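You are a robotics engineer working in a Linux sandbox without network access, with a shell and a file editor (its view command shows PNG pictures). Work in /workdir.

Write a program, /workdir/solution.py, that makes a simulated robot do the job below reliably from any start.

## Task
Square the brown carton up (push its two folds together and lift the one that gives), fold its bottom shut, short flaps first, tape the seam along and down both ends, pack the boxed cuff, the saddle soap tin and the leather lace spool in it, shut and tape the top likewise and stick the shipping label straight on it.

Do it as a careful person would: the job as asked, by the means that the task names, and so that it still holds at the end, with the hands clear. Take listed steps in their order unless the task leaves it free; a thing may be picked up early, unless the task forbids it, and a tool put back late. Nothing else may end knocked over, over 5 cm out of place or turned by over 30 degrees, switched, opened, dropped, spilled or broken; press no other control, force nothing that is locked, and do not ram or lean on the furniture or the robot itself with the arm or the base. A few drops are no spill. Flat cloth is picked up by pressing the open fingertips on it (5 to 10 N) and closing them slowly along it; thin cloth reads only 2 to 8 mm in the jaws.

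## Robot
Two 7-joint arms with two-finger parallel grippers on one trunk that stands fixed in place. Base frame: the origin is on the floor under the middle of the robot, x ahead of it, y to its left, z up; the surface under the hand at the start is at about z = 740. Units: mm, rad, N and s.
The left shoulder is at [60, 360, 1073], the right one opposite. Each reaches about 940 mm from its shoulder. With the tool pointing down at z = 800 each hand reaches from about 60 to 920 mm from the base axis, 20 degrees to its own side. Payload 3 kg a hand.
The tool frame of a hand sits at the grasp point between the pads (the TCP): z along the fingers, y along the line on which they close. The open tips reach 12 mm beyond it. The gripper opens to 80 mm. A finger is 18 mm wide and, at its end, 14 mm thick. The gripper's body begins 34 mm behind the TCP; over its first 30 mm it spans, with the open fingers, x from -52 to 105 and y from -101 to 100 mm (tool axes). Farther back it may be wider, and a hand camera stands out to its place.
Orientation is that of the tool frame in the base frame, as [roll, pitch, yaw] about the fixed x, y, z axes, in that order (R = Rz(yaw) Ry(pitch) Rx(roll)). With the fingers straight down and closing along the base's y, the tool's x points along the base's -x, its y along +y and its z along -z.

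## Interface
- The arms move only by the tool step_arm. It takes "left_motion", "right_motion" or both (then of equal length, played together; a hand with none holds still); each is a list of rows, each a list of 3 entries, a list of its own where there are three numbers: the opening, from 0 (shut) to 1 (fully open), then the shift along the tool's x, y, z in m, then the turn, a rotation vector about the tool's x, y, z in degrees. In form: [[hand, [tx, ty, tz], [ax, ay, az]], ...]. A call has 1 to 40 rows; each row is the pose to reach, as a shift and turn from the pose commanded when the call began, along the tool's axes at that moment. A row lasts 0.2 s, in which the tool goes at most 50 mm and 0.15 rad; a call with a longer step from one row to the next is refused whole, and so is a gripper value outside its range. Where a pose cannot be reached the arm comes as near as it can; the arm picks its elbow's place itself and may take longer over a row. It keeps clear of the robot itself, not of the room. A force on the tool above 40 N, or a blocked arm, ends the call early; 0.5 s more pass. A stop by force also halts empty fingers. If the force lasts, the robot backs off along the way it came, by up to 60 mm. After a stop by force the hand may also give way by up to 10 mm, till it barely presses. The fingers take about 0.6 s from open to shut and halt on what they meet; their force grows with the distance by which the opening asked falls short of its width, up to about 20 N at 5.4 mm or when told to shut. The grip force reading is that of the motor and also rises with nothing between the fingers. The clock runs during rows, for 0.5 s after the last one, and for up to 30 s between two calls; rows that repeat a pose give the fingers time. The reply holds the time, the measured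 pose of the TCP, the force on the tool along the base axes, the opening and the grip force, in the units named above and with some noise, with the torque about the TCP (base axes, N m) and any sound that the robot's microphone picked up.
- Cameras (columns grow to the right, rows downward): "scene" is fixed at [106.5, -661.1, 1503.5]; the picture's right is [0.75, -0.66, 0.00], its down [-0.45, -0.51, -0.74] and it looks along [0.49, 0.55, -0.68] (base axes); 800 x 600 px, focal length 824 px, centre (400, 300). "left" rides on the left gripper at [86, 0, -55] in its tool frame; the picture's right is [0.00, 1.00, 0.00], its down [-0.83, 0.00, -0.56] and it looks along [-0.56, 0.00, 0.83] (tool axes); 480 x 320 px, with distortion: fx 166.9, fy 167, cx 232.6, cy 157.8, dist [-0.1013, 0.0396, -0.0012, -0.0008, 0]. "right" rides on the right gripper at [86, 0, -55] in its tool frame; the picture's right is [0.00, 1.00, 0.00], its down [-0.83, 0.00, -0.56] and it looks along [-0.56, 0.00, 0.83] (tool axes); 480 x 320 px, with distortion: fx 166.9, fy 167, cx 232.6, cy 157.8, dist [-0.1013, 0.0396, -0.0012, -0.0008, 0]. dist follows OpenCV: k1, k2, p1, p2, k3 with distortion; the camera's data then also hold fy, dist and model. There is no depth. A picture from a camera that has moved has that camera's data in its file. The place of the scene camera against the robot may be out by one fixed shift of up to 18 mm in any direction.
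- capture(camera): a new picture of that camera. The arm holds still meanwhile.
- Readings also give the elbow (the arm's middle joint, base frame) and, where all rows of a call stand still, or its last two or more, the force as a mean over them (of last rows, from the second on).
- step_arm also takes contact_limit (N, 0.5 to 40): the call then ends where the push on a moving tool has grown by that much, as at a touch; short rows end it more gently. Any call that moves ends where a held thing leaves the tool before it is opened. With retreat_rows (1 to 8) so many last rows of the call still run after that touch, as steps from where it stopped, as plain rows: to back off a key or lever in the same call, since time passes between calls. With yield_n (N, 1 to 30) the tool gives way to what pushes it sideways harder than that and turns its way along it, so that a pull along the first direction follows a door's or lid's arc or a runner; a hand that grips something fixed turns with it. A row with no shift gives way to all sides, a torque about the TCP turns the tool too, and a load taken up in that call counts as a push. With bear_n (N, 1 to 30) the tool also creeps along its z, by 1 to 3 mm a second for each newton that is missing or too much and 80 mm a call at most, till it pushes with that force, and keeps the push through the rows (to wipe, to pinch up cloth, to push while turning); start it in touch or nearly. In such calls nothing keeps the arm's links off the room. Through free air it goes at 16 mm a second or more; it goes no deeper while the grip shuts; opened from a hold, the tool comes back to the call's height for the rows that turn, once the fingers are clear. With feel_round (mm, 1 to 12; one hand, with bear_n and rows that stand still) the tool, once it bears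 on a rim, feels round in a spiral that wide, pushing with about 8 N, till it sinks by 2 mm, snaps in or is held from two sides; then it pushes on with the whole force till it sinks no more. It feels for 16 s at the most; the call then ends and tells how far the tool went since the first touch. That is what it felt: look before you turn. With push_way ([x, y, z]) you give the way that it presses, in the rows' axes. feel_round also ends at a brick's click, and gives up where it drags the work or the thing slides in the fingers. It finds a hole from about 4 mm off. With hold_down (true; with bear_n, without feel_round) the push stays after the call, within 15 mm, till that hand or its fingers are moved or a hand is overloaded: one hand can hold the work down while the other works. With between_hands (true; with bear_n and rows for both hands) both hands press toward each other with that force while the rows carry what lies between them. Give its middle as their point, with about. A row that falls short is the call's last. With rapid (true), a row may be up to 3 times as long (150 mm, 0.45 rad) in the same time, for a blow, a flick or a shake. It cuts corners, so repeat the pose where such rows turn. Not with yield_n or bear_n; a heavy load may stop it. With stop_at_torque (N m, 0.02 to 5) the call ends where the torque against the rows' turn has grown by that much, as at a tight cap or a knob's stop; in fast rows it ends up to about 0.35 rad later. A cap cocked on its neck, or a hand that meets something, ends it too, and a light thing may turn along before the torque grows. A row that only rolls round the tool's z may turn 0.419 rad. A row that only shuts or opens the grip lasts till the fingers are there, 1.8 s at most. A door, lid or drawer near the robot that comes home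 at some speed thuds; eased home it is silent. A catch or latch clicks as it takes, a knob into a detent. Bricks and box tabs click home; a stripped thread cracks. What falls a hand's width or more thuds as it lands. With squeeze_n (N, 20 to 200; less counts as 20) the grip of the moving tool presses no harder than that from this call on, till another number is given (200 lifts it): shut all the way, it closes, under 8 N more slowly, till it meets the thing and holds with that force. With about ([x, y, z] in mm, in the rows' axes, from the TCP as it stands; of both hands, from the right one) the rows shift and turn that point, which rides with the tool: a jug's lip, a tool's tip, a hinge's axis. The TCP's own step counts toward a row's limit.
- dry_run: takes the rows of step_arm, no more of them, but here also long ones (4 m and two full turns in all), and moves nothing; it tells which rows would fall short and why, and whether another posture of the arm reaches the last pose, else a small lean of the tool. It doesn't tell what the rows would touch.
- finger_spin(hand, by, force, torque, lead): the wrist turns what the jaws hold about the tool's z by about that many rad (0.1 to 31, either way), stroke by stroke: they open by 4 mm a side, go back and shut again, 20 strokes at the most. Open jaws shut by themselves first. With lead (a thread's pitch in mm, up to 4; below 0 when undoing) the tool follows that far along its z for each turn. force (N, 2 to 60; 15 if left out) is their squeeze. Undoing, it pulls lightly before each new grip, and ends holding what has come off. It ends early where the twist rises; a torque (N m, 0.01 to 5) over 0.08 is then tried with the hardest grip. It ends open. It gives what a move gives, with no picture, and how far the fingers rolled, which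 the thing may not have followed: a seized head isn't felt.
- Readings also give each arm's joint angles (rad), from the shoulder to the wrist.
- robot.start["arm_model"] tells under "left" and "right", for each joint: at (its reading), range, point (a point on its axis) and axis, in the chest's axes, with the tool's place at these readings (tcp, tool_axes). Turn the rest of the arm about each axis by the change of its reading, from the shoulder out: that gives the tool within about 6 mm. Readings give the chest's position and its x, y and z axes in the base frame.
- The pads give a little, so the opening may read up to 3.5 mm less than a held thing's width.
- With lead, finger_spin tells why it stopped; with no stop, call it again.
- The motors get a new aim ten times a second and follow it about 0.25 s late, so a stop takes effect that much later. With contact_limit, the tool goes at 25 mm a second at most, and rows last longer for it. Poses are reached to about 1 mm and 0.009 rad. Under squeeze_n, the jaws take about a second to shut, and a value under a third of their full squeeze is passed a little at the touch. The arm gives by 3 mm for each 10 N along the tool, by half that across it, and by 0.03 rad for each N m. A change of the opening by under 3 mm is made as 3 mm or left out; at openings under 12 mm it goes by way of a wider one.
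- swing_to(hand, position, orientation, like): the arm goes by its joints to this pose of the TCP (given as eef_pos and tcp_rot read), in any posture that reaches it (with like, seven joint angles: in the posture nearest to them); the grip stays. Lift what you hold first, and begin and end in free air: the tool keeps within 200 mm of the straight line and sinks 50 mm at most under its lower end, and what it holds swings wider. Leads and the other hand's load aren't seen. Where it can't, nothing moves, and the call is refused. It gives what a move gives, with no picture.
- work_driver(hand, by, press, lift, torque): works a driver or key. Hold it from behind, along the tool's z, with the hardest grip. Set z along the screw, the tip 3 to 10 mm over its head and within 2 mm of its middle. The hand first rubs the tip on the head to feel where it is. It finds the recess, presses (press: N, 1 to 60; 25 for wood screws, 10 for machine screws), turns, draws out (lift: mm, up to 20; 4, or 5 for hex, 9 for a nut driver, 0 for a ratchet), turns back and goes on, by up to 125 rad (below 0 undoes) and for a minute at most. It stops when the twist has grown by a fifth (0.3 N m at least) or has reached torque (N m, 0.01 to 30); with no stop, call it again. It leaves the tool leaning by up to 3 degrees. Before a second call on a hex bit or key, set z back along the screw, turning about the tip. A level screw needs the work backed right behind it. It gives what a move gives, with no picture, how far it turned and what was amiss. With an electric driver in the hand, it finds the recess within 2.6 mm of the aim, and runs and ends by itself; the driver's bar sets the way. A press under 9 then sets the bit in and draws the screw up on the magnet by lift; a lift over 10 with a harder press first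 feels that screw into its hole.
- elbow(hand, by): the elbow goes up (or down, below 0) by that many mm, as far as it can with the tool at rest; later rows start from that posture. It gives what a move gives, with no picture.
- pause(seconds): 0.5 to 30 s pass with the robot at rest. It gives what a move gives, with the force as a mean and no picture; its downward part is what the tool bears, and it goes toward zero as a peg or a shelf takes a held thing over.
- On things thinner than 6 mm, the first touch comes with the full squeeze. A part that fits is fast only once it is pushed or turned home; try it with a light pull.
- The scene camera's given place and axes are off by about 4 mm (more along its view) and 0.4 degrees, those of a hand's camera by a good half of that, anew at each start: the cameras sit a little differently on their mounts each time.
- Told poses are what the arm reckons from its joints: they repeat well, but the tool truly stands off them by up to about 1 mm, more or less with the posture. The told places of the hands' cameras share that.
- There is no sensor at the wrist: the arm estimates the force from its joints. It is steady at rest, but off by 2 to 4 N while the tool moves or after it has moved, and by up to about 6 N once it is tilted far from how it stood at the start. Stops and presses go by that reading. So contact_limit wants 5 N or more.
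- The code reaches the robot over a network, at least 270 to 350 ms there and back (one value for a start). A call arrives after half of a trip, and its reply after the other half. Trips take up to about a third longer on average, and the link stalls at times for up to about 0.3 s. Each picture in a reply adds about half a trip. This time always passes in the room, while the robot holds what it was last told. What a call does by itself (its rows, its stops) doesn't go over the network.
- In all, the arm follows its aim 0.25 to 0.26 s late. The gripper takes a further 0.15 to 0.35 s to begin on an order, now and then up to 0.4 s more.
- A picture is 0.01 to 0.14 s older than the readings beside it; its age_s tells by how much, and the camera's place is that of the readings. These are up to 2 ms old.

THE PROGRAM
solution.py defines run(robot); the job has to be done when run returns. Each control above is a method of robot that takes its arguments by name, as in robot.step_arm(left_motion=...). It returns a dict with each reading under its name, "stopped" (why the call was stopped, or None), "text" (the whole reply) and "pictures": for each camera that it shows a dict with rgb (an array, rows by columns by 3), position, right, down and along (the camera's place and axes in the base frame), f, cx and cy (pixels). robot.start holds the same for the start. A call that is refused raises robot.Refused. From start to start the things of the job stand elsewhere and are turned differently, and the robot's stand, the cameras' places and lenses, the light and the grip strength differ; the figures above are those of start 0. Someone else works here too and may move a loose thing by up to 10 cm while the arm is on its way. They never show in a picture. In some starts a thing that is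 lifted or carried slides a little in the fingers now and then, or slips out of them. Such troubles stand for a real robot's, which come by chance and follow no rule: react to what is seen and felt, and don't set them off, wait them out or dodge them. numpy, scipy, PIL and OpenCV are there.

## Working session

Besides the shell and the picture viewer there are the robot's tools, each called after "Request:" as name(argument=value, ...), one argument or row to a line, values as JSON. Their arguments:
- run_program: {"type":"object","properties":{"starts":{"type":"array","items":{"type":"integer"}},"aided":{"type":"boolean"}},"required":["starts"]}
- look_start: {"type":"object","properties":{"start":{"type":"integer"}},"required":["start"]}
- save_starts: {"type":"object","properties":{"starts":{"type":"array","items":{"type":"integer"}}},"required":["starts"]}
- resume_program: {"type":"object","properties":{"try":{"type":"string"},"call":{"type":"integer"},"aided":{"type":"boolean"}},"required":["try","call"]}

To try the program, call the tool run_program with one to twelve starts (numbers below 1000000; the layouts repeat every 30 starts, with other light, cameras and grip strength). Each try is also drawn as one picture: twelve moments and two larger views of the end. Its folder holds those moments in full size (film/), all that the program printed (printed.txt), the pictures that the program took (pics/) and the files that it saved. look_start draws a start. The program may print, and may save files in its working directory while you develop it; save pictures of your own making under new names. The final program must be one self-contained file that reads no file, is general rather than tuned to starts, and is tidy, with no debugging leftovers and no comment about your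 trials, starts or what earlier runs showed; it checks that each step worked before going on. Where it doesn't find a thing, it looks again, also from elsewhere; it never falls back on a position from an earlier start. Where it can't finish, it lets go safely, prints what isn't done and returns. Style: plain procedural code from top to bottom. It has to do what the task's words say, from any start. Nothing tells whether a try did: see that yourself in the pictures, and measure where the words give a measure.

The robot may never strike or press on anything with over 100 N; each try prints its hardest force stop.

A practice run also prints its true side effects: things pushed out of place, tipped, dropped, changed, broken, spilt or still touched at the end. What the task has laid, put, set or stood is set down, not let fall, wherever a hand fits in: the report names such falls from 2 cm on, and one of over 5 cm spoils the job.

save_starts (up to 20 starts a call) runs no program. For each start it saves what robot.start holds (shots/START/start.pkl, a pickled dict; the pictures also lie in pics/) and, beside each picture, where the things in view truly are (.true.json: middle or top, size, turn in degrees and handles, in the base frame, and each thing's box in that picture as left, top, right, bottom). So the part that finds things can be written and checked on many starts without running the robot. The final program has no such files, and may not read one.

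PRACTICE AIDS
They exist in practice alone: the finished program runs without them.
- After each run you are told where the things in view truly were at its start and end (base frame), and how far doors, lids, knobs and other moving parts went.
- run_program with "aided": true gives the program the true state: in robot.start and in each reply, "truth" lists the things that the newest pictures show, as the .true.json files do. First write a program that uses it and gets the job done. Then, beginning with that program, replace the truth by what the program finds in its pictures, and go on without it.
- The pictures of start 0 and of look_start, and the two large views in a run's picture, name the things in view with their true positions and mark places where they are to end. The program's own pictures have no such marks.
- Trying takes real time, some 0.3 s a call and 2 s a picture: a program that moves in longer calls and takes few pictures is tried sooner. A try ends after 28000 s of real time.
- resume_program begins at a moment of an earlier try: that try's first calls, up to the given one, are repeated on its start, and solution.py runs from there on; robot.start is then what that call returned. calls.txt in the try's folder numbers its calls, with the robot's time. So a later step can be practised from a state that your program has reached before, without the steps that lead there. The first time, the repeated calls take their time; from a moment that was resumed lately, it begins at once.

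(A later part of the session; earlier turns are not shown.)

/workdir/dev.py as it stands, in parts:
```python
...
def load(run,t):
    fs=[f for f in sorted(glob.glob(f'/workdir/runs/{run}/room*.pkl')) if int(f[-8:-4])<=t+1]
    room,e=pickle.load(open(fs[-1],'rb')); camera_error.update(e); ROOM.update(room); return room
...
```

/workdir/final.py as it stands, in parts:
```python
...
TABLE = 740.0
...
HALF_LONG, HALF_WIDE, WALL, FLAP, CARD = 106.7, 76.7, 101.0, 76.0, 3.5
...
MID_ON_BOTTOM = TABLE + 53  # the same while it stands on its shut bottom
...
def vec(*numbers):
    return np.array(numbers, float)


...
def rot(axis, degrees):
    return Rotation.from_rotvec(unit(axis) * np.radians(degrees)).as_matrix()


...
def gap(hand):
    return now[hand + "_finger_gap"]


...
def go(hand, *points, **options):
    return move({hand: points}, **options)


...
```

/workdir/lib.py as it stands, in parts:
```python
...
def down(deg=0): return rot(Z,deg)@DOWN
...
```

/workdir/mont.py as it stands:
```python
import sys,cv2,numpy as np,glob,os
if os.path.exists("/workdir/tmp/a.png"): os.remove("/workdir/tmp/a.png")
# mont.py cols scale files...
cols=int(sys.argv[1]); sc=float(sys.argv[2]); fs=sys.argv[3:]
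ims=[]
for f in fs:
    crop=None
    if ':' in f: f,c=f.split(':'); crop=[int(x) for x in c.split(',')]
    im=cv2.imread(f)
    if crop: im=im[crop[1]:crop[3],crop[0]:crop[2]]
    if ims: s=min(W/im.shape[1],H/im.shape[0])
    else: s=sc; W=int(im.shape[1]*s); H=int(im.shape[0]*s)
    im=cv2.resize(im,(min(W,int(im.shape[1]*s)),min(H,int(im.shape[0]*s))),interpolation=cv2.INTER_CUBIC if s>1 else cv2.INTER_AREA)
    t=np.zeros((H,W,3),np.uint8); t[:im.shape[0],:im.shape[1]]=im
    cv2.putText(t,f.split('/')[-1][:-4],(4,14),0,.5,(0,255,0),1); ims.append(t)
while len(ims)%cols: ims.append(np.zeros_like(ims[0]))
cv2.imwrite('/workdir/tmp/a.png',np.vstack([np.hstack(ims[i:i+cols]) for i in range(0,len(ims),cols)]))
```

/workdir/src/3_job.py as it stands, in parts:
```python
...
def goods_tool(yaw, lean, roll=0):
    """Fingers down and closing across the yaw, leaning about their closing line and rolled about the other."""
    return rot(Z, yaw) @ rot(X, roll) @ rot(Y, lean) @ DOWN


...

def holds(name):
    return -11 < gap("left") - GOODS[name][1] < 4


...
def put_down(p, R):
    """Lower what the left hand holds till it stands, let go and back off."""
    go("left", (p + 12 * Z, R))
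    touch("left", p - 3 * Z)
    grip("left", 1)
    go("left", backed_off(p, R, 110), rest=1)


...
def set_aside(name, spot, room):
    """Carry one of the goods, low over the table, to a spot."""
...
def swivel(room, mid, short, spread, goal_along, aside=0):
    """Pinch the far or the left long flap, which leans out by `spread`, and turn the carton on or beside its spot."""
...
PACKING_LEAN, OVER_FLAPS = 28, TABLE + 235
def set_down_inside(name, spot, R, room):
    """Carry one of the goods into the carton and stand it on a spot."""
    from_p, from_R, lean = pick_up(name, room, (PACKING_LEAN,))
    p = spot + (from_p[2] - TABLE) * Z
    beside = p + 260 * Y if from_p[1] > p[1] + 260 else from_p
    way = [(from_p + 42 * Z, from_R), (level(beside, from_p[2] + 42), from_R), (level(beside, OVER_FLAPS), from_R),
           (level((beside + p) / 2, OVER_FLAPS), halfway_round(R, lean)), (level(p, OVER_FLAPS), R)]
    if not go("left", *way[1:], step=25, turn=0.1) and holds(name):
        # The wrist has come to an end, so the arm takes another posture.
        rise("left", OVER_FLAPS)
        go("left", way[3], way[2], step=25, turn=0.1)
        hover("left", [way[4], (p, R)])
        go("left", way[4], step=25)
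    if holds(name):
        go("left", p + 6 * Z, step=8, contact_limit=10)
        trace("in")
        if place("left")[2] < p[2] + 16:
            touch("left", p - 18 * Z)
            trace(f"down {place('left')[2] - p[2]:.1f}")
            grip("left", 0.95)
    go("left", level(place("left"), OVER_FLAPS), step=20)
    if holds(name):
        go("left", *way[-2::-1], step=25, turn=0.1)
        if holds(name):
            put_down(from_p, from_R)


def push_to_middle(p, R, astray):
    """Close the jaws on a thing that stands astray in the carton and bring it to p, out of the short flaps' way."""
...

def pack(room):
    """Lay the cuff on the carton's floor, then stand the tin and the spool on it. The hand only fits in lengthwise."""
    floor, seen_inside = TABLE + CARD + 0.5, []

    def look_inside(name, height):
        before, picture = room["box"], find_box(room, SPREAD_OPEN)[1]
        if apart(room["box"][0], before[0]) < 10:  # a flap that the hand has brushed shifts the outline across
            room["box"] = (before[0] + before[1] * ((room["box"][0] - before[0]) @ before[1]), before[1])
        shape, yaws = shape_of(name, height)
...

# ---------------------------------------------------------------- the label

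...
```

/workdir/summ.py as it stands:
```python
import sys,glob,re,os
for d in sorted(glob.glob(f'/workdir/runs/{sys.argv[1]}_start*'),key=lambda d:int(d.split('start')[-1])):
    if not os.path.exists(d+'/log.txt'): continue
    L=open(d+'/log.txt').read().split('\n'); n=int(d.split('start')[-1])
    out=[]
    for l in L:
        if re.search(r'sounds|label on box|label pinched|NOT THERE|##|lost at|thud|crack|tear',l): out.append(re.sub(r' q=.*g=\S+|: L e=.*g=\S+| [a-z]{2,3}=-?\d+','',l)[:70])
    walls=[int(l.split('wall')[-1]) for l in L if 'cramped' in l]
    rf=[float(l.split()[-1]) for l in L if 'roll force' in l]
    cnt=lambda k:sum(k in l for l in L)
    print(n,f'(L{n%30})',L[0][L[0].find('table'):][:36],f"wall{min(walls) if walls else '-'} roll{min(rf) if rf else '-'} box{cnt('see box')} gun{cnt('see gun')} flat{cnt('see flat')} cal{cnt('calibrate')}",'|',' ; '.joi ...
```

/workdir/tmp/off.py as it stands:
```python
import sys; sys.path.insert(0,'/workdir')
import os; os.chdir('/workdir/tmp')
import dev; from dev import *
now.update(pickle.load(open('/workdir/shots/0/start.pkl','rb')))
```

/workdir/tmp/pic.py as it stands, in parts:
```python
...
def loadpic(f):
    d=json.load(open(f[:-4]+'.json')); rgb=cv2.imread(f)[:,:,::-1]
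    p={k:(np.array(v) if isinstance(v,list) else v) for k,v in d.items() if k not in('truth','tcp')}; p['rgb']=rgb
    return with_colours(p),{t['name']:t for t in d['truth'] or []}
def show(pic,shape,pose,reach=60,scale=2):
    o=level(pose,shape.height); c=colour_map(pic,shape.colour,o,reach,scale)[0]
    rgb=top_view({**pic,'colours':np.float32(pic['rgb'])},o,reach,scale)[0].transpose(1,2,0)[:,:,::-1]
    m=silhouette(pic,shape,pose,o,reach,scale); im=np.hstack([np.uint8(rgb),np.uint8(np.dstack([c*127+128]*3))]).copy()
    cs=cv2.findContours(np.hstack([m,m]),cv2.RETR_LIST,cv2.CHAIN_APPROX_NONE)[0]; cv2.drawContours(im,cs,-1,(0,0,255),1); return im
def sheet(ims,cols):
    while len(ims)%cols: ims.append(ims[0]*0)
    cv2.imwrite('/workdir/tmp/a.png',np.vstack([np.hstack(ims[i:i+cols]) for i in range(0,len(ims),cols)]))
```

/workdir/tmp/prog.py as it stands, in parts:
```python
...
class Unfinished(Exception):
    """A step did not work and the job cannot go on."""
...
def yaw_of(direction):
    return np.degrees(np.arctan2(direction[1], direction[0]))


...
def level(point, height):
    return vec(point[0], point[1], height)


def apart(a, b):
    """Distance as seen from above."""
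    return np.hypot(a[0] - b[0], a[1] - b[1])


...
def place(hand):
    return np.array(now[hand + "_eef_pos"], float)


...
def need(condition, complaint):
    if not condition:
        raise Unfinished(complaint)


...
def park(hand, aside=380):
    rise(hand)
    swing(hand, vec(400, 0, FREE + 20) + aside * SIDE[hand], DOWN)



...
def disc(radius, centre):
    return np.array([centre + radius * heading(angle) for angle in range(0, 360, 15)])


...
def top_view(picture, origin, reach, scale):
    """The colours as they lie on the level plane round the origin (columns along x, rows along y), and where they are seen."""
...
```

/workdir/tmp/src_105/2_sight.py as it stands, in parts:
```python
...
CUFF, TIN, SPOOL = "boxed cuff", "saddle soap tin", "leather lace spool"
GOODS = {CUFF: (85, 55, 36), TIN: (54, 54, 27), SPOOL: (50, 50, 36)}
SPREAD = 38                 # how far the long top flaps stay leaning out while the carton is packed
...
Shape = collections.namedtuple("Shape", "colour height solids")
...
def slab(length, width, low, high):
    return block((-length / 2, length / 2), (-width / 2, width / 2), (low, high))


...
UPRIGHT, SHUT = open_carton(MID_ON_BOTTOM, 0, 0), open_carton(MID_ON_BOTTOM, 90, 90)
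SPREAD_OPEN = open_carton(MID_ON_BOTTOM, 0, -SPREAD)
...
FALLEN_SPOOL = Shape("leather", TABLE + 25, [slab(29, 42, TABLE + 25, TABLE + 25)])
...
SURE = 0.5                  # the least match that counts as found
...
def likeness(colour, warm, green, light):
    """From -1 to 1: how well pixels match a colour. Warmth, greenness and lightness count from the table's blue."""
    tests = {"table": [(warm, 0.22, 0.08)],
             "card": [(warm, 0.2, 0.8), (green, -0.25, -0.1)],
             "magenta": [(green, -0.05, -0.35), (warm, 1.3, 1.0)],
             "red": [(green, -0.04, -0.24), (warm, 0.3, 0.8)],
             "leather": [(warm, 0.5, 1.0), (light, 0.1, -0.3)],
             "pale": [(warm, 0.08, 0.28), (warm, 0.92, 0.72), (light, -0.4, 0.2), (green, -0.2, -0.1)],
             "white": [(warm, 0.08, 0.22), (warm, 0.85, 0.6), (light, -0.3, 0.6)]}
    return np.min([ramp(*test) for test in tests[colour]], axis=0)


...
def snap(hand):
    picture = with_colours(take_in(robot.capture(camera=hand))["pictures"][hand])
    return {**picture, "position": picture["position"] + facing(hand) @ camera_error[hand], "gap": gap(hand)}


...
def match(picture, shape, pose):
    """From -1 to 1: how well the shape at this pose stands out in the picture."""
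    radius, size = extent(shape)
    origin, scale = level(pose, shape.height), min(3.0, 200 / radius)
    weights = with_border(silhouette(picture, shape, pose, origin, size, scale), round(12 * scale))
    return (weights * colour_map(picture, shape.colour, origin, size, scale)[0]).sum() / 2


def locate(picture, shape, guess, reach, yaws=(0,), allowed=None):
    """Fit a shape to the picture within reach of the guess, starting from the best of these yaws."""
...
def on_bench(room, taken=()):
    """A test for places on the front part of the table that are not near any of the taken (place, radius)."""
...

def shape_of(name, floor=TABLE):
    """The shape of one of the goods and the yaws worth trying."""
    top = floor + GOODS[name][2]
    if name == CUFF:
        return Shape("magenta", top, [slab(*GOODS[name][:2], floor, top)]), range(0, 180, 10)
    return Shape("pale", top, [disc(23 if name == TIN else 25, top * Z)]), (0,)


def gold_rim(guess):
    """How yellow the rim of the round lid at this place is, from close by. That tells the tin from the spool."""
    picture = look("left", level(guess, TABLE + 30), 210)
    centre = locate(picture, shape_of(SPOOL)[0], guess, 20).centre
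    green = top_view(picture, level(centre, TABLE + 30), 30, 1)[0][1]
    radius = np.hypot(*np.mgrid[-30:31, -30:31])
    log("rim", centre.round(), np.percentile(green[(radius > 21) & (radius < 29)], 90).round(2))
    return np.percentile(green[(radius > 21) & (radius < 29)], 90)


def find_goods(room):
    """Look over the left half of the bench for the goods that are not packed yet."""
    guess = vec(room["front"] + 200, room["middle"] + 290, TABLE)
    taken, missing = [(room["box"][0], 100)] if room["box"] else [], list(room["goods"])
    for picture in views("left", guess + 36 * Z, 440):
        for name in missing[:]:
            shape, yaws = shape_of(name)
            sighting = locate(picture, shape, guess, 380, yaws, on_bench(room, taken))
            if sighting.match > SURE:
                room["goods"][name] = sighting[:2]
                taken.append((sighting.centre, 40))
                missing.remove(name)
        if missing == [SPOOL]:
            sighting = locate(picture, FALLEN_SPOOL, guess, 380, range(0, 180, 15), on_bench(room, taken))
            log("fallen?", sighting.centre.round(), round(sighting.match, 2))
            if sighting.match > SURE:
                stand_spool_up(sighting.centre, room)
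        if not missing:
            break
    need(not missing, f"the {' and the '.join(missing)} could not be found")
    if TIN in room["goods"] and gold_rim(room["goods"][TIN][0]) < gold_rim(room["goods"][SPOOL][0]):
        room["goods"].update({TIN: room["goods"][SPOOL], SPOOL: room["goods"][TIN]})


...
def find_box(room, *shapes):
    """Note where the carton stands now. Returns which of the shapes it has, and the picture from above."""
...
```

```bash
cd /workdir && python summ.py 107 | cut -c1-330; for s in 211 230; do echo == $s; grep -v cramped runs/107_start$s/log.txt | awk -F'[][]' '$2>870' | cut -c1-130 | grep -v "rim\|box 0" | head -44; done
```

```text
211 (L1) table 266 660 leaflet [730.  40. 740 wall- roll10.4 box21 gun5 flat5 cal2 | [38] see flat [427.  49.] -115.8 err [-4.8 -5.4] -0.8 ##  ; [159] see flat [427.  49.] -115.6 err [-5.1 -5.2] -0.6 ##  ; [664] sounds missing set() ; [1096] in thud
227 (L17) table 216 664 leaflet [640.  44. 740 wall- roll9.8 box24 gun10 flat4 cal2 | [644] sounds missing set() ; [1276] sounds missing set() ; [1324] label pinched roll -35 gap 0.3  ; [1387] label on box [ 4. -2.] -1.1 0.74
228 (L18) table 268 564 leaflet [715. -56. 740 wall453 roll8.0 box24 gun10 flat4 cal2 | [610] sounds missing set() ; [1249] sounds missing set() ; [1292] label pinched roll 35 gap 0.4  ; [1354] label on box [ 2. -4.] -1.3 0.84
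229 (L19) table 216 562 leaflet [614. -58. 740 wall274 roll8.5 box25 gun14 flat4 cal2 | [622] sounds missing {'near edge'} ; [772] sounds missing set() ; [1414] sounds missing set() ; [1461] label pinched roll -35 gap 0.3  ; [1523] label on box [ 8. -0.] 0.1 0.8
230 (L20) table 267 660 leaflet [692.  40. 740 wall228 roll6.5 box19 gun10 flat4 cal2 | [631] sounds missing set() ; [1100] see saddle soap tin [391. 363.] 0.0 err [1.3 0.3] NOT THERE ; [1130] see saddle soap tin [391. 363.] 0.0 err [ 1.3 -0.2] NOT THERE ; [1176] see saddle soap tin [391. 363.] 0.0 err [ 1.3 -0.1] NOT THERE ; [1
231 (L21) ] wall- roll8.6 box25 gun10 flat5 cal2 | [654] sounds missing set() ; [1316] sounds missing set() ; [1361] label pinched roll -25 gap 0.4  ; [1424] label on box [8. 1.] -0.2 0.73
232 (L22) table 216 610 leaflet [668. -10. 740 wall395 roll8.3 box25 gun10 flat4 cal2 | [615] sounds missing set() ; [1299] sounds missing set() ; [1344] label pinched roll -35 gap 0.2  ; [1406] label on box [15. -2.] 0.2 0.82
233 (L23) table 262 664 leaflet [705.  44. 740 wall- roll7.9 box26 gun12 flat4 cal2 | [153] see boxed cuff [479. 314.] 41.0 err [-3.5  0.7] 0.0 NOT THERE ; [679] sounds missing set() ; [1369] sounds missing set() ; [1412] label pinched roll 15 gap 0.3  ; [1476] label on box [-2.  2.] 0.3 0.7
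234 (L24) table 212 616 leaflet [666.  -4. 740 wall361 roll9.3 box24 gun10 flat4 cal2 | [619] sounds missing set() ; [1266] sounds missing set() ; [1313] label pinched roll -35 gap 0.4  ; [1376] label on box [ 7. -2.] -0.3 0.69
235 (L25) table 216 566 leaflet [670. -54. 740 wall263 roll8.4 box24 gun10 flat4 cal2 | [625] sounds missing set() ; [1286] sounds missing set() ; [1332] label pinched roll -35 gap 0.4  ; [1397] label on box [ 2. -3.] -0.8 0.78
== 211
[893] in: L e=[0, -1, -1] F=[0, -2, 1] g=54.8 R e=[1, 1, 0] F=[0, 1, -1] g=64.0 
[895] down 0.5: L e=[0, 0, 0] F=[0, -2, 2] g=54.8 R e=[1, 1, 0] F=[0, 1, -1] g=64.0 
[908] see box [491. 110.] -1.1 err [ 0.4 -1.5] -0.3 btf=-38 bw=92 ftf=-38 lbf=90 ltf=-1 lw=88 rtf=0 rw=88
[908] inside boxed cuff [ -1. -17.   0.] 0.8
[914] see saddle soap tin [596. 598.] 0.0 err [ 3.1 -1.1] 
[928] !! ['set_down_inside:1408', 'pack:1461'] stopped in row 20 (left hand): the held thing left the tool; the commanded pose is 
[936] see box [489. 100.] 0.6 err [ 0.4 -3.6] -0.3 btf=-30 bw=92 ftf=-38 lbf=90 ltf=-1 lw=88 rtf=0 rw=88
[936] inside saddle soap tin [-14.  15.   0.] 0.02
[986] see box [490. -29.] -0.1 err [-0.3 -1.4] -0.4 btf=-38 bw=92 ftf=-38 lbf=90 ltf=-1 lw=88 rtf=0 rw=88
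[992] see saddle soap tin [467. 308.] 0.0 err [ 1.3 -0.5] 
[1013] see saddle soap tin [593. 595.] 0.0 err [ 3.5 -2.6] 
[1043] see box [489. 110.] -0.1 err [ 0.5 -1.2] -0.1 btf=-38 bw=92 ftf=-38 lbf=90 ltf=-1 lw=88 rtf=0 rw=88
[1050] see saddle soap tin [593. 596.] 0.0 err [ 2.6 -1.9] 
[1060] !! ['pick_up:815', 'set_down_inside:1403'] stopped in row 4 (left hand): the held thing left the tool; the commanded pose i
[1068] see saddle soap tin [592. 596.] 0.0 err [ 2.9 -1. ] 
[1096] in: L e=[0, 0, 0] F=[-1, -2, 0] g=52.2 R e=[0, 1, 0] F=[0, 1, 0] g=64.0 thud
[1097] down -0.3: L e=[0, 0, 0] F=[0, -1, 1] g=52.2 R e=[1, 1, 0] F=[-1, 1, 0] g=64.0 
[1110] see box [489. 101.] 1.1 err [ 0.7 -4.2] -0.2 btf=-30 bw=92 ftf=-37 lbf=90 ltf=-2 lw=88 rtf=0 rw=88
[1110] inside saddle soap tin [ -1. -41.   0.] 0.92
[1115] see leather lace spool [474. 599.] 0.0 err [ 2.1 -0.7] 
[1140] in: L e=[0, 1, -2] F=[-1, -1, 0] g=42.2 R e=[0, 1, 0] F=[0, 0, -1] g=64.0 
[1142] down 0.7: L e=[0, 0, 0] F=[0, 0, 2] g=42.2 R e=[1, 1, 0] F=[0, 0, -1] g=64.0 
[1154] see box [489. 102.] 1.3 err [ 0.9 -3.7] -0.0 btf=-30 bw=92 ftf=-37 lbf=90 ltf=-2 lw=88 rtf=0 rw=88
[1154] inside leather lace spool [-1. 46.  0.] 0.11
[1159] fallen? [392. -26. 740.] 0.47
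[1162] fallen? [395. -17. 740.] 0.47
[1168] fallen? [393. -47. 740.] 0.42
[1173] fallen? [394.   6. 740.] 0.49
[1178] fallen? [375. -20. 740.] 0.48
[1182] fallen? [405. -21. 740.] 0.47
== 230
[882] top [0.91 0.61]
[882] see box [491. 179.] -0.7 err [0.  0.3] -0.2 bbf=90 btf=-38 bw=92 ftf=-37 ltf=0 lw=88 rtf=0 rw=88
[887] see boxed cuff [351. 599.] 0.3 err [0.5 1.3] 0.3 
[896] !! ['pick_up:815', 'set_down_inside:1403'] stopped in row 4 (left hand): the held thing left the tool; the commanded pose is
[906] see boxed cuff [351. 601.] 0.4 err [-0.3  1.8] -0.6 
[931] in: L e=[-2, 0, -1] F=[1, 0, -2] g=54.6 R e=[0, 0, 0] F=[0, 1, -1] g=63.7 
[933] down 0.0: L e=[0, 0, 0] F=[2, -2, -2] g=54.6 R e=[0, 0, 0] F=[1, 0, -2] g=63.7 
[946] see box [491. 180.] -0.6 err [0.4 0.6] 0.2 btf=-38 bw=92 ftf=-37 lbf=91 ltf=0 lw=88 rtf=0 rw=88
[946] inside boxed cuff [ -1. -11.   0.] 0.78
[951] see saddle soap tin [471. 599.] 0.0 err [0.1 1. ] 
[965] !! ['set_down_inside:1408', 'pack:1461'] stopped in row 19 (left hand): the held thing left the tool; the commanded pose is 
[973] see box [492. 176.] -1.5 err [ 0.2 -1.1] -0.2 btf=-32 bw=92 ftf=-37 lbf=91 ltf=0 lw=88 rtf=0 rw=88
[973] inside saddle soap tin [-14. -12.   0.] 0.01
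[979] fallen? [395.  69. 740.] 0.46
[982] fallen? [397.  77. 740.] 0.46
[1028] see box [491.  38.] 0.0 err [-0.3  0.7] 0.0 btf=-38 bw=92 ftf=-37 lbf=91 ltf=0 lw=88 rtf=0 rw=88
[1040] fallen? [402. 101. 740.] 0.61
[1082] fallen? [479. 145. 740.] 0.4
[1100] see saddle soap tin [391. 363.] 0.0 err [1.3 0.3] NOT THERE
[1109] fallen? [478. 146. 740.] 0.47
[1112] fallen? [477. 144. 740.] 0.38
[1130] see saddle soap tin [391. 363.] 0.0 err [ 1.3 -0.2] NOT THERE
[1138] fallen? [478. 146. 740.] 0.5
[1150] fallen? [671. 615. 740.] 0.5
[1176] see saddle soap tin [391. 363.] 0.0 err [ 1.3 -0.1] NOT THERE
[1184] fallen? [642.  95. 740.] 0.43
[1188] fallen? [673. 610. 740.] 0.49
[1206] see saddle soap tin [392. 363.] 0.0 err [ 1.8 -0.1] NOT THERE
[1214] fallen? [643.  96. 740.] 0.44
[1218] fallen? [672. 613. 740.] 0.49
[1234] see saddle soap tin [391. 363.] 0.0 err [1.4 0. ] NOT THERE
[1242] fallen? [641.  96. 740.] 0.45
[1246] fallen? [673. 613. 740.] 0.47
[1263] see saddle soap tin [391. 363.] 0.0 err [ 1.1 -0.1] NOT THERE
[1271] fallen? [640.  96. 740.] 0.44
[1275] fallen? [672. 615. 740.] 0.49
[1293] see saddle soap tin [391. 363.] 0.0 err [ 1.  -0.3] NOT THERE
[1303] fallen? [642.  95. 740.] 0.43
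[1306] fallen? [672. 606. 740.] 0.48
[1324] see saddle soap tin [391. 363.] 0.0 err [ 1.1 -0. ] NOT THERE
```

```bash
cd /workdir && ls runs/107_start230/*.png | grep -n "" | sed -n '60,80p' | cut -d/ -f3 | tr '\n' ' '; echo; ls runs/107_start211/v*.png | tail -12 | cut -d/ -f3 | tr '\n' ' '; grep -h "inside" runs/*_start2??/log.txt | awk '$NF>0.5' | sed 's/.*inside//' | sort | awk '{$1=$1};1' | tr -d '[].' | awk '{k=$1; n=NF; print k,$(n-3),$(n-2)}' | sort | uniq -c | awk '{printf "%s(%s,%s)x%s ", $2,$3,$4,$1}'
```

```text
v36_find_gun.png v37_gun_droop.png v38_find_gun.png v39_find_gun.png v40_find_box.png v41_find_box.png v42_find_gun.png v43_find_gun.png v44_find_gun.png v45_find_gun.png v46_find_gun.png v47_find_gun.png v48_find_gun.png v49_find_gun.png v50_find_box.png v51_find_box.png v52_find_box.png v53_find_box.png v54_find_box.png v55_find_box.png v56_find_box.png 
v63_find_box.png v64_still_there.png v65_still_there.png v66_find_box.png v67_still_there.png v68_find_box.png v69_find_goods.png v70_find_goods.png v71_find_goods.png v72_find_goods.png v73_find_goods.png v74_find_goods.png :1272',(pose,is)x1 :1313',(pose,is)x1 :1377'(04,1)x1 :1377'(07,17)x1 :1381',(mm,and)x1 :1381',(pose,is)x3 :1382'(pose,is)x1 :1387',(mm,and)x5 :1396',(mm,and)x4 :1403'(pose,is)x4 :1405',(pose,is)x1 :1408',(pose,is)x4 boxed(-1,-11)x2 boxed(-1,-12)x2 boxed(-1,-13)x5 boxed(-1,-14)x4 boxed(-1,-15)x1 boxed(-1,-17)x1 boxed(-1,-8)x1 boxed(-1,-9)x1 boxed(-2,-10)x1 boxed(-2,-13)x1 boxed(-20,251)x1 boxed(449,52)x1 boxed(458,55)x1 boxed(465,56)x1 boxed(467,59)x1 boxed(469,56)x1 boxed(469,57)x1 boxed(470,60)x1 boxed(487,103)x1 boxed(488,61)x1 boxed(489,184)x1 boxed(490,102)x1 boxed(490,169)x1 boxed(490,181)x1 boxed(491,56)x1 boxed(492,154)x1 boxed(492,52)x1 boxed(493,164)x1 leather(-0,17)x1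 leather(-0,19)x1 leather(-1,17)x4 leather(-1,18)x1 leather(-1,19)x1 leather(-2,15)x1 leather(0,17)x1 leather(0,18)x1 leather(0,19)x1 leather(1,17)x1 leather(1,18)x1 leather(1,21)x1 leather(2,17)x1 leather(2,19)x1 leather(451,87)x1 leather(458,92)x1 leather(466,92)x1 leather(468,88)x1 leather(468,90)x1 leather(469,90)x1 leather(470,91)x1 leather(485,118)x1 leather(486,209)x1 leather(487,93)x1 leather(488,88)x1 leather(489,208)x1 leather(491,198)x1 leather(491,85)x1 leather(492,199)x1 leather(495,129)x1 leather(499,183)x1 saddle(-0,-40)x1 saddle(-0,-41)x1 saddle(-1,-31)x1 saddle(-1,-37)x1 saddle(-1,-41)x1 saddle(-2,-35)x1 saddle(-2,-38)x1 saddle(-2,-39)x2 saddle(-3,-39)x2 saddle(-3,-40)x1 saddle(-3,-41)x1 saddle(-4,-36)x2 saddle(-4,-37)x1 saddle(-5,-34)x1 saddle(-5,-39)x1 saddle(3,-44)x1 saddle(450,26)x1 saddle(455,30)x1 saddle(465,27)x1 saddle(466,34)x1 saddle(468,32)x1 saddle(469,31)x1 saddle(471,33)x1 saddle(483,156)x1 saddle(485,130)x1 saddle(487,140)x1 saddle(488,154)x1 saddle(488,64)x1 saddle(488,78)x1 saddle(490,26)x1 saddle(490,27)x1 saddle(490,30)x1 saddle(491,137)x1 
```

```bash
cd /workdir && ls runs/107_start230/v*.png | sed -n '62,84p' | cut -d/ -f3 | tr '\n' ' '; d=runs/107_start230; python mont.py 3 1 runs/107_start211/v68_find_box.png runs/107_start211/v66_find_box.png $(ls $d/v*.png | grep -E "v(6[0-9]|7[0-9]|8[0-9])_" | grep -E "goods|still|spool" | sed -n '4,10p')
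```

```text
v39_find_gun.png v40_find_box.png v41_find_box.png v42_find_gun.png v43_find_gun.png v44_find_gun.png v45_find_gun.png v46_find_gun.png v47_find_gun.png v48_find_gun.png v49_find_gun.png v50_find_box.png v51_find_box.png v52_find_box.png v53_find_box.png v54_find_box.png v55_find_box.png v56_find_box.png v57_find_box.png v58_find_box.png v59_find_box.png v60_still_there.png v61_still_there.png 
```

View /workdir/tmp/a.png

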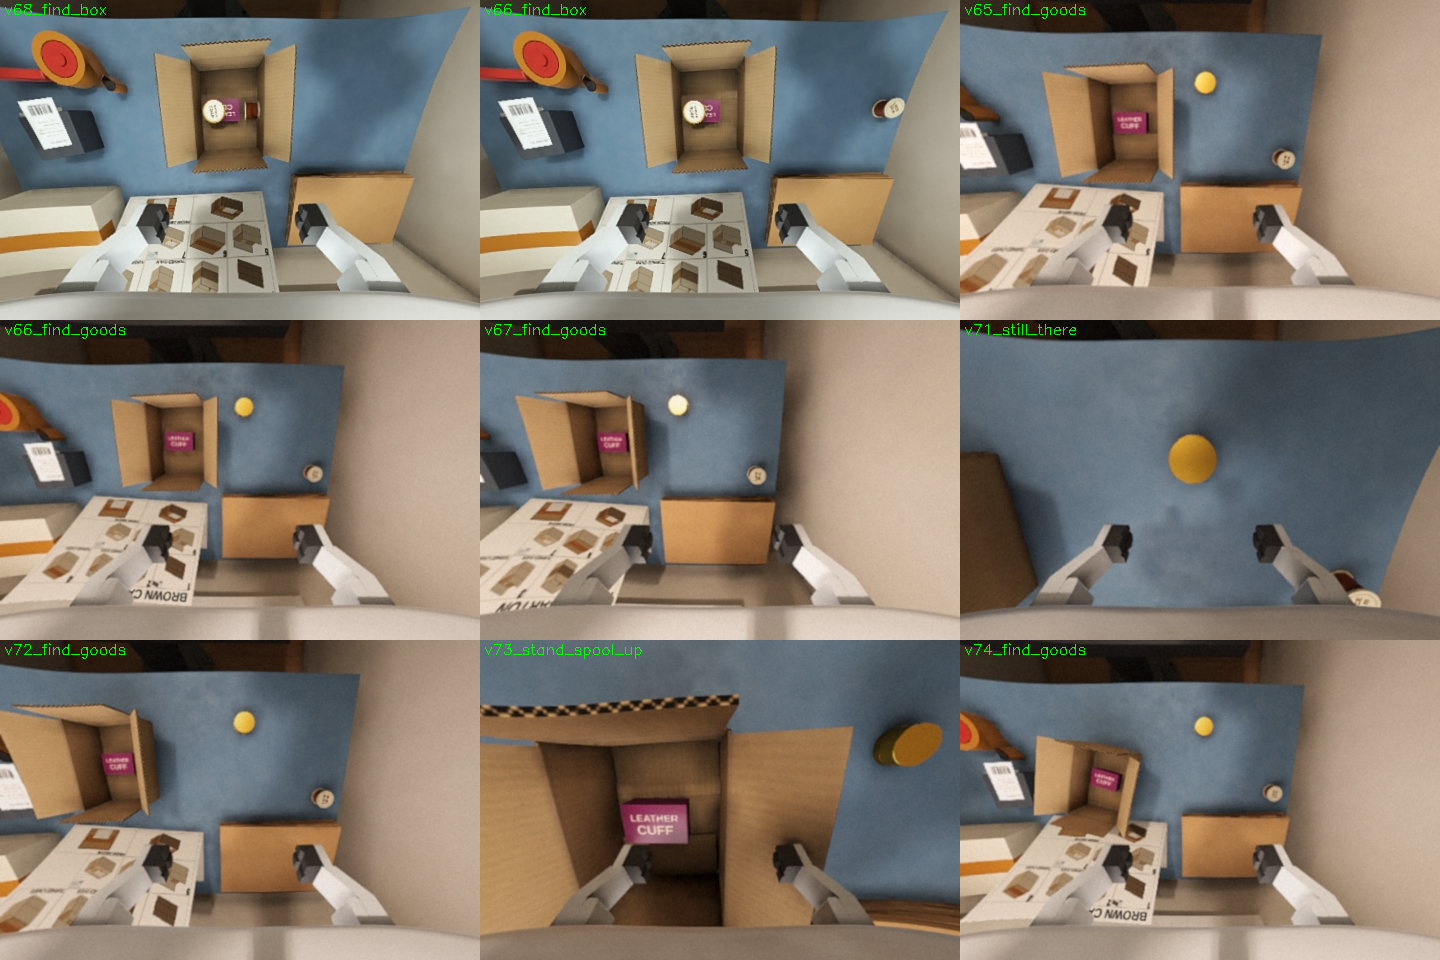

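```bash
cd /workdir/tmp && cat pic.py; grep -h "fallen?" ../runs/09*/log.txt | head; cat > t2.py <<'EOF'
from off import *
from pic import *
d='/workdir/runs/107_start230/'
for f in sorted(glob.glob(d+'v6[5-7]*.png')+glob.glob(d+'v7[1-8]*.png')):
    p=loadpic(f[:-4]) if 'loadpic' in globals() else None
    break
print([k for k in globals() if 'pic' in k.lower() or 'load' in k])
EOF
python t2.py
```

```text
from off import *
def loadpic(f):
    d=json.load(open(f[:-4]+'.json')); rgb=cv2.imread(f)[:,:,::-1]
    p={k:(np.array(v) if isinstance(v,list) else v) for k,v in d.items() if k not in('truth','tcp')}; p['rgb']=rgb
    return with_colours(p),{t['name']:t for t in d['truth'] or []}
def show(pic,shape,pose,reach=60,scale=2):
    o=level(pose,shape.height); c=colour_map(pic,shape.colour,o,reach,scale)[0]
    rgb=top_view({**pic,'colours':np.float32(pic['rgb'])},o,reach,scale)[0].transpose(1,2,0)[:,:,::-1]
    m=silhouette(pic,shape,pose,o,reach,scale); im=np.hstack([np.uint8(rgb),np.uint8(np.dstack([c*127+128]*3))]).copy()
    cs=cv2.findContours(np.hstack([m,m]),cv2.RETR_LIST,cv2.CHAIN_APPROX_NONE)[0]; cv2.drawContours(im,cs,-1,(0,0,255),1); return im
def sheet(ims,cols):
    while len(ims)%cols: ims.append(ims[0]*0)
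    cv2.imwrite('/workdir/tmp/a.png',np.vstack([np.hstack(ims[i:i+cols]) for i in range(0,len(ims),cols)]))Traceback (most recent call last):
  File "/workdir/tmp/t2.py", line 5, in <module>
    p=loadpic(f[:-4]) if 'loadpic' in globals() else None
      ~~~~~~~^^^^^^^^
  File "/workdir/tmp/pic.py", line 3, in loadpic
    d=json.load(open(f[:-4]+'.json')); rgb=cv2.imread(f)[:,:,::-1]
                ~~~~^^^^^^^^^^^^^^^^
FileNotFoundError: [Errno 2] No such file or directory: '/workdir/runs/107_start230/v65_find_g.json'
```

```bash
cd /workdir/tmp && cat > t2.py <<'EOF'
from pic import *
d='/workdir/runs/107_start230/'
ims=[]
for f in sorted(glob.glob(d+'v*.png'),key=lambda f:int(f.split('/v')[-1].split('_')[0]))[65:100:3]:
    p,t=loadpic(f)
    o=vec(390,363,767); v,seen=top_view(p,o,40,1); r=np.hypot(*np.mgrid[-40:41,-40:41]); m=(r<22)&(seen>0)
    if m.sum()<100: continue
    print(f.split('/')[-1],[np.percentile(c[m],(10,50,90)).round(2).tolist() for c in v])
    ims.append(show(p,Shape('pale',767,[disc(27,767*Z)]),(390,363,0,0,0,0),50,2))
sheet(ims,4)
# card, flange and roll for comparison
p,t=loadpic(d+'v65_find_goods.png')
for n,(x,y) in dict(flap=(95,125),bundle=(280,215),wall=(170,90),inner=(135,125),spool=(323,158)).items(): print(n,p['colours'][y,x].round(2))
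EOF
python t2.py; grep -h "fallen" ../runs/09*/log.txt ../runs/10[0-6]*/log.txt | head
```

```text
v65_find_goods.png [[0.99, 1.29, 1.52], [0.23, 0.31, 0.39], [0.2, 0.34, 0.49]]
v71_still_there.png [[1.66, 1.73, 1.8], [0.37, 0.39, 0.41], [-0.19, 0.0, 0.14]]
v74_find_goods.png [[1.0, 1.26, 1.47], [0.24, 0.31, 0.37], [0.19, 0.3, 0.43]]
v77_gold_rim.png [[1.19, 1.62, 1.71], [0.29, 0.4, 0.42], [0.05, 0.2, 0.48]]
v80_find_goods.png [[1.0, 1.26, 1.46], [0.24, 0.31, 0.37], [0.2, 0.31, 0.43]]
v83_gold_rim.png [[1.2, 1.63, 1.73], [0.29, 0.41, 0.42], [0.05, 0.21, 0.49]]
v86_stand_spool_up.png [[1.88, 1.94, 1.99], [0.35, 0.38, 0.4], [-0.43, -0.4, -0.37]]
v89_find_goods.png [[0.33, 0.39, 0.49], [0.01, 0.04, 0.09], [0.62, 0.65, 0.68]]
v92_still_there.png [[1.66, 1.73, 1.81], [0.37, 0.39, 0.41], [-0.23, -0.02, 0.12]]
v95_find_goods.png [[0.3, 0.36, 0.48], [0.02, 0.05, 0.11], [0.6, 0.64, 0.66]]
v98_still_there.png [[1.66, 1.74, 1.8], [0.37, 0.39, 0.41], [-0.21, -0.02, 0.13]]
flap [0.86 0.06 0.27]
bundle [1.05 0.04 0.04]
wall [ 0.95  0.02 -0.39]
inner [ 1.1   0.03 -0.51]
spool [0.59 0.01 0.4 ]
[99] fallen? [339. 547. 740.] 0.84
```

View /workdir/tmp/a.png

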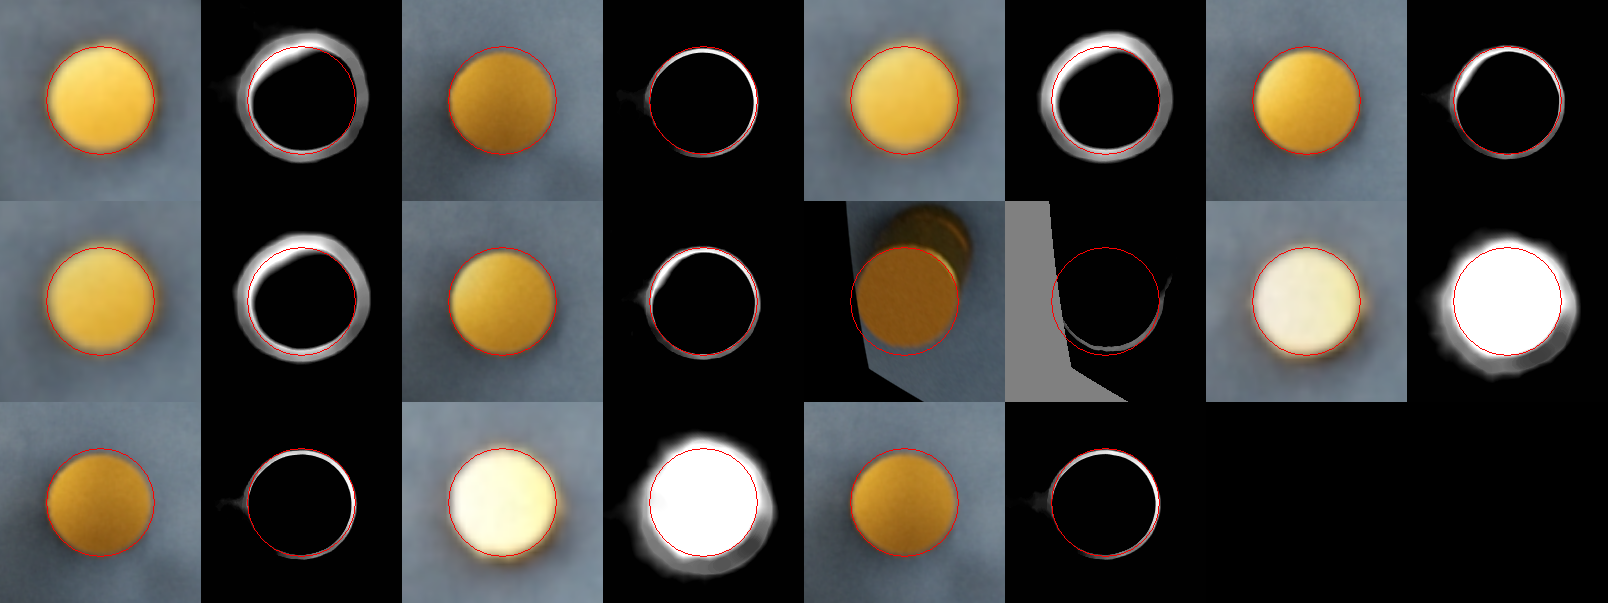

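```bash
cd /workdir && python - <<'EOF'
def edit(f,pairs):
    s=open(f).read()
    for a,b in pairs:
        assert s.count(a)==1,(a,s.count(a))
        s=s.replace(a,b)
    open(f,'w').write(s)
edit('src/2_sight.py',[
('''             "white": [''','''             "gold": [(warm, 0.1, 0.3), (green + 0.3 * light, 0.1, 0.2)],
             "white": ['''),
('''def shape_of(name, floor=TABLE):
    """The shape of one of the goods and the yaws worth trying."""
    top = floor + GOODS[name][2]
    if name == CUFF:
        return Shape("magenta", top, [slab(*GOODS[name][:2], floor, top)]), range(0, 180, 10)
    return Shape("pale", top, [disc(23 if name == TIN else 25, top * Z)]), (0,)
''','''def locate_goods(picture, name, guess, reach, allowed=None, floor=TABLE):
    """Fit one of the goods to the picture. A round one that shows no pale lid may be the tin, lying upside down."""
    top = floor + GOODS[name][2]
    if name == CUFF:
        shape = Shape("magenta", top, [slab(*GOODS[name][:2], floor, top)])
        return locate(picture, shape, guess, reach, range(0, 180, 10), allowed)
    for colour, radius in (("pale", 23 if name == TIN else 25), ("gold", 27)):
        sighting = locate(picture, Shape(colour, top, [disc(radius, top * Z)]), guess, reach, (0,), allowed)
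        if sighting.match > SURE:
            break
    return sighting
'''),
('''locate(picture, shape_of(SPOOL)[0], guess, 20).centre''','''locate_goods(picture, SPOOL, guess, 20).centre'''),
('''            shape, yaws = shape_of(name)
            sighting = locate(picture, shape, guess, 380, yaws, on_bench(room, taken))
''','''            sighting = locate_goods(picture, name, guess, 380, on_bench(room, taken))
'''),
('''            log("fallen?", sighting.centre.round(), round(sighting.match, 2))
            if sighting.match > SURE:
''','''            amid_table = -match(picture, FALLEN_SPOOL._replace(colour="table"), sighting.pose)
            log("fallen?", sighting.centre.round(), round(sighting.match, 2), round(amid_table, 2))
            if sighting.match > SURE and amid_table > 0.3:
'''),
('''    shape, yaws = shape_of(name)
    sighting = locate(snap("left"), shape, room["goods"][name][0], 20, yaws)
''','''    sighting = locate_goods(snap("left"), name, room["goods"][name][0], 20)
'''),
])
s=open('src/3_job.py').read()
s=s.replace('holds(name)','holds_goods()')
open('src/3_job.py','w').write(s)
edit('src/3_job.py',[
('''    return -11 < gap("left") - GOODS[name][1] < 4''','''    return 32 < gap("left") < 60'''),
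('''    """Carry one of the goods into the carton and stand it on a spot."""''',
 '''    """Carry one of the goods into the carton and stand it on a spot. Returns where it left the hand."""'''),
('''    beside = p + 260 * Y if from_p[1] > p[1] + 260 else from_p
''','''    beside = vec(p[0], room["box"][0][1] + 260, 0)
    if from_p[1] < beside[1]:
        beside = from_p
'''),
('''        if place("left")[2] < p[2] + 16:''','''        if place("left")[2] < p[2] + 24:'''),
('''    go("left", level(place("left"), OVER_FLAPS), step=20)
    if holds_goods():
        go("left", *way[-2::-1], step=25, turn=0.1)
        if holds_goods():
            put_down(from_p, from_R)
''','''    go("left", level(place("left"), OVER_FLAPS), step=20)
    if holds_goods():
        go("left", *way[-2::-1], step=25, turn=0.1)
        if holds_goods():
            put_down(from_p, from_R)
    return place("left")
'''),
])
s=open('src/3_job.py').read()
a=s.index('def pack(room):'); b=s.index('# ---------------------------------------------------------------- the label')
s=s[:a]+'''def look_inside(name, height, taken, room):
    """Look into the carton for one of the goods, standing at this height and not at the taken places."""
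    (centre, along), picture = room["box"], find_box(room, SPREAD_OPEN)[1]
    if apart(room["box"][0], centre) < 10:  # a flap that the hand has brushed shifts the outline across
        room["box"] = (centre + along * ((room["box"][0] - centre) @ along), along)
    sighting = locate_goods(picture, name, room["box"][0], 70, on_bench(room, taken), height)
    log("inside", name, (sighting.centre - room["box"][0]).round(), round(sighting.match, 2))
    return sighting


def pack_one(name, offset, R, height, taken, room):
    """Get one of the goods into the carton, this far left of its middle. Returns how it is seen there."""
    stood = room["goods"][name][0]
    for _ in range(6):
        centre, along = room["box"]
        spot = level(centre + offset * np.cross(Z, along), height)
        astray = apart(set_down_inside(name, spot, rot(Z, yaw_of(along)) @ R, room), centre)
        sighting = look_inside(name, height, taken, room)
        if sighting.match > SURE or astray < 55:
            return sighting
        try:
            find_goods(room)
        except Unfinished:
            need(astray < 200, f"the {name} has slipped and is lost")
            return sighting  # it slipped over a flap and is not on the table, so it lies in the carton
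        if apart(room["goods"][name][0], room["box"][0]) < 270:
            # It has fallen so close by that the carton has to make way for the hand.
            swivel(room, MID_ON_BOTTOM, 0, SPREAD, X, 140)
            set_aside(name, stood, room)
        swivel(room, MID_ON_BOTTOM, 0, SPREAD, X)
    raise Unfinished(f"the {name} could not be packed")


def pack(room):
    """Lay the cuff on the carton's floor, then stand the tin and the spool on it. The hand only fits in lengthwise."""
    park("right")
    need(find_box(room, SPREAD_OPEN, UPRIGHT)[0] is SPREAD_OPEN, "the long flaps would not stay spread")
    height, offset, taken = TABLE + CARD + 0.5, 0, []
    for name, from_last, limits in ((CUFF, 0, (-12, -12)), (TIN, -27, (-41, -36)), (SPOOL, 56, (13, 30))):
        offset = np.clip(offset + from_last, *limits)
        R = goods_tool(-90 * np.sign(offset), PACKING_LEAN)
        sighting = pack_one(name, offset, R, height, taken, room)
        del room["goods"][name]
        for _ in range(2):
            centre, along = room["box"]
            astray = along * ((sighting.centre - centre) @ along)
            if name != CUFF and sighting.match > SURE and 5 < np.linalg.norm(astray) < 20:
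                push_to_middle(level(sighting.centre - astray, height + 20), rot(Z, yaw_of(along)) @ R, astray)
                sighting = look_inside(name, height, taken, room)
        if sighting.match > SURE:
            offset = (sighting.centre - room["box"][0]) @ np.cross(Z, room["box"][1])
        if name == CUFF:
            height += GOODS[CUFF][2]
        else:
            taken.append((sighting.centre, 35))


'''+s[b:]
open('src/3_job.py','w').write(s)
EOF
python build.py; cd tmp; cat > t2.py <<'EOF'
from pic import *
P.log=lambda *a:None
d='/workdir/runs/107_start230/'
room=load('107_start230',975)
for f in sorted(glob.glob(d+'v*.png'),key=lambda f:int(f.split('/v')[-1].split('_')[0]))[65:100]:
    p,t=loadpic(f)
    if 'still' in f or 'rim' in f:
        if apart(p['position'],(390,363))>150: continue
        s=P.locate_goods(p,TIN,vec(392,360,740),20); print(f.split('/')[-1],s.centre[:2].round(1),round(s.match,2),end=' | ')
    elif 'goods' in f:
        tk=[(vec(491,176 if int(f.split('/v')[-1][:2])<70 else 38,0),100)]; o=[]
        for n in(TIN,SPOOL):
            s=P.locate_goods(p,n,vec(467,330,740),380,on_bench(room,tk)); tk.append((s.centre,40)); o+=[s.centre[:2].round(),round(s.match,2)]
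        s=locate(p, FALLEN_SPOOL, vec(467,330,740), 380, range(0, 180, 15), on_bench(room, tk))
        print('\n',f.split('/')[-1],*o,'fallen',round(s.match,2),round(-match(p,FALLEN_SPOOL._replace(colour='table'),s.pose),2),end=' ')
print()
for f in glob.glob('/workdir/runs/09[78]_start211/v*_stand*.png')+glob.glob('/workdir/runs/09[78]_start211/v0[0-9]_find_goods.png'):
    p,t=loadpic(f); s=locate(p, FALLEN_SPOOL, vec(339,547,740), 40, range(0, 180, 15)); print(f[-30:],round(s.match,2),round(-match(p,FALLEN_SPOOL._replace(colour='table'),s.pose),2))
EOF
python t2.py
```

```text
1615 lines; longest 127

 v65_find_goods.png [594. 600.] 0.87 [392. 361.] 0.97 fallen 0.55 0.19 
 v66_find_goods.png [593. 599.] 0.85 [391. 361.] 0.96 fallen 0.46 -0.0 
 v67_find_goods.png [593. 597.] 0.79 [390. 363.] 0.7 fallen 0.65 0.08 v69_gold_rim.png [389.6 363.3] 0.98 | v71_still_there.png [389.4 363.4] 0.97 | 
 v72_find_goods.png [594. 600.] 0.87 [392. 361.] 0.97 fallen 0.61 0.1 
 v74_find_goods.png [593. 599.] 0.84 [391. 361.] 0.96 fallen 0.47 0.2 
 v75_find_goods.png [593. 597.] 0.8 [391. 363.] 0.75 fallen 0.43 0.16 v77_gold_rim.png [389.8 363.5] 0.98 | v78_still_there.png [389.5 363.3] 0.96 | 
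 v79_find_goods.png [594. 600.] 0.87 [392. 361.] 0.97 fallen 0.47 0.23 
 v80_find_goods.png [593. 599.] 0.85 [392. 360.] 0.96 fallen 0.38 0.18 
 v81_find_goods.png [593. 597.] 0.79 [391. 363.] 0.77 fallen 0.43 0.17 v83_gold_rim.png [389.6 363.3] 0.98 | v84_still_there.png [389.4 363.5] 0.97 | 
 v85_find_goods.png [594. 599.] 0.87 [392. 361.] 0.97 fallen 0.5 0.23 
 v87_find_goods.png [593. 599.] 0.84 [391. 361.] 0.96 fallen 0.5 0.16 
 v89_find_goods.png [594. 597.] 0.8 [391. 363.] 0.77 fallen 0.45 0.19 v91_gold_rim.png [389.8 363.5] 0.98 | v92_still_there.png [389.4 363.3] 0.96 | 
 v93_find_goods.png [594. 600.] 0.87 [392. 361.] 0.96 fallen 0.52 0.18 
 v94_find_goods.png [593. 599.] 0.84 [391. 360.] 0.96 fallen 0.49 0.12 
 v95_find_goods.png [594. 597.] 0.8 [392. 363.] 0.77 fallen 0.44 0.19 v97_gold_rim.png [389.8 363.4] 0.98 | v98_still_there.png [389.3 363.3] 0.96 | 
 v99_find_goods.png [594. 600.] 0.87 [392. 361.] 0.96 fallen 0.44 0.25 
97_start211/v02_find_goods.png -0.0 -0.0
```

```bash
cd /workdir/tmp && d=$(dirname $(grep -l "fallen? \[339" ../runs/*/log.txt)); echo $d; cat > t2.py <<EOF
from pic import *
for f in sorted(glob.glob('$d/v*_stand*.png')+glob.glob('$d/v*_find_goods.png')):
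    p,t=loadpic(f); s=locate(p, FALLEN_SPOOL, vec(339,547,740), 40, range(0, 180, 15)); g=P.locate_goods(p,SPOOL,vec(339,547,740),40); print(f[-30:],round(s.match,2),round(-match(p,FALLEN_SPOOL._replace(colour='table'),s.pose),2),round(g.match,2))
EOF
python t2.py
```

```text
../runs/101_start222
01_start222/v02_find_goods.png 0.0 -0.03 -0.0
01_start222/v12_find_goods.png 0.84 0.28 0.0
tart222/v13_stand_spool_up.png 0.88 0.55 0.02
01_start222/v14_find_goods.png 0.06 0.38 0.78
01_start222/v19_find_goods.png 0.04 0.21 0.8
01_start222/v67_find_goods.png 0.0 0.0 0.0
01_start222/v72_find_goods.png 0.0 0.0 0.0
01_start222/v77_find_goods.png 0.0 0.0 0.0
01_start222/v82_find_goods.png 0.0 0.0 0.0
01_start222/v87_find_goods.png 0.0 0.0 0.0
```

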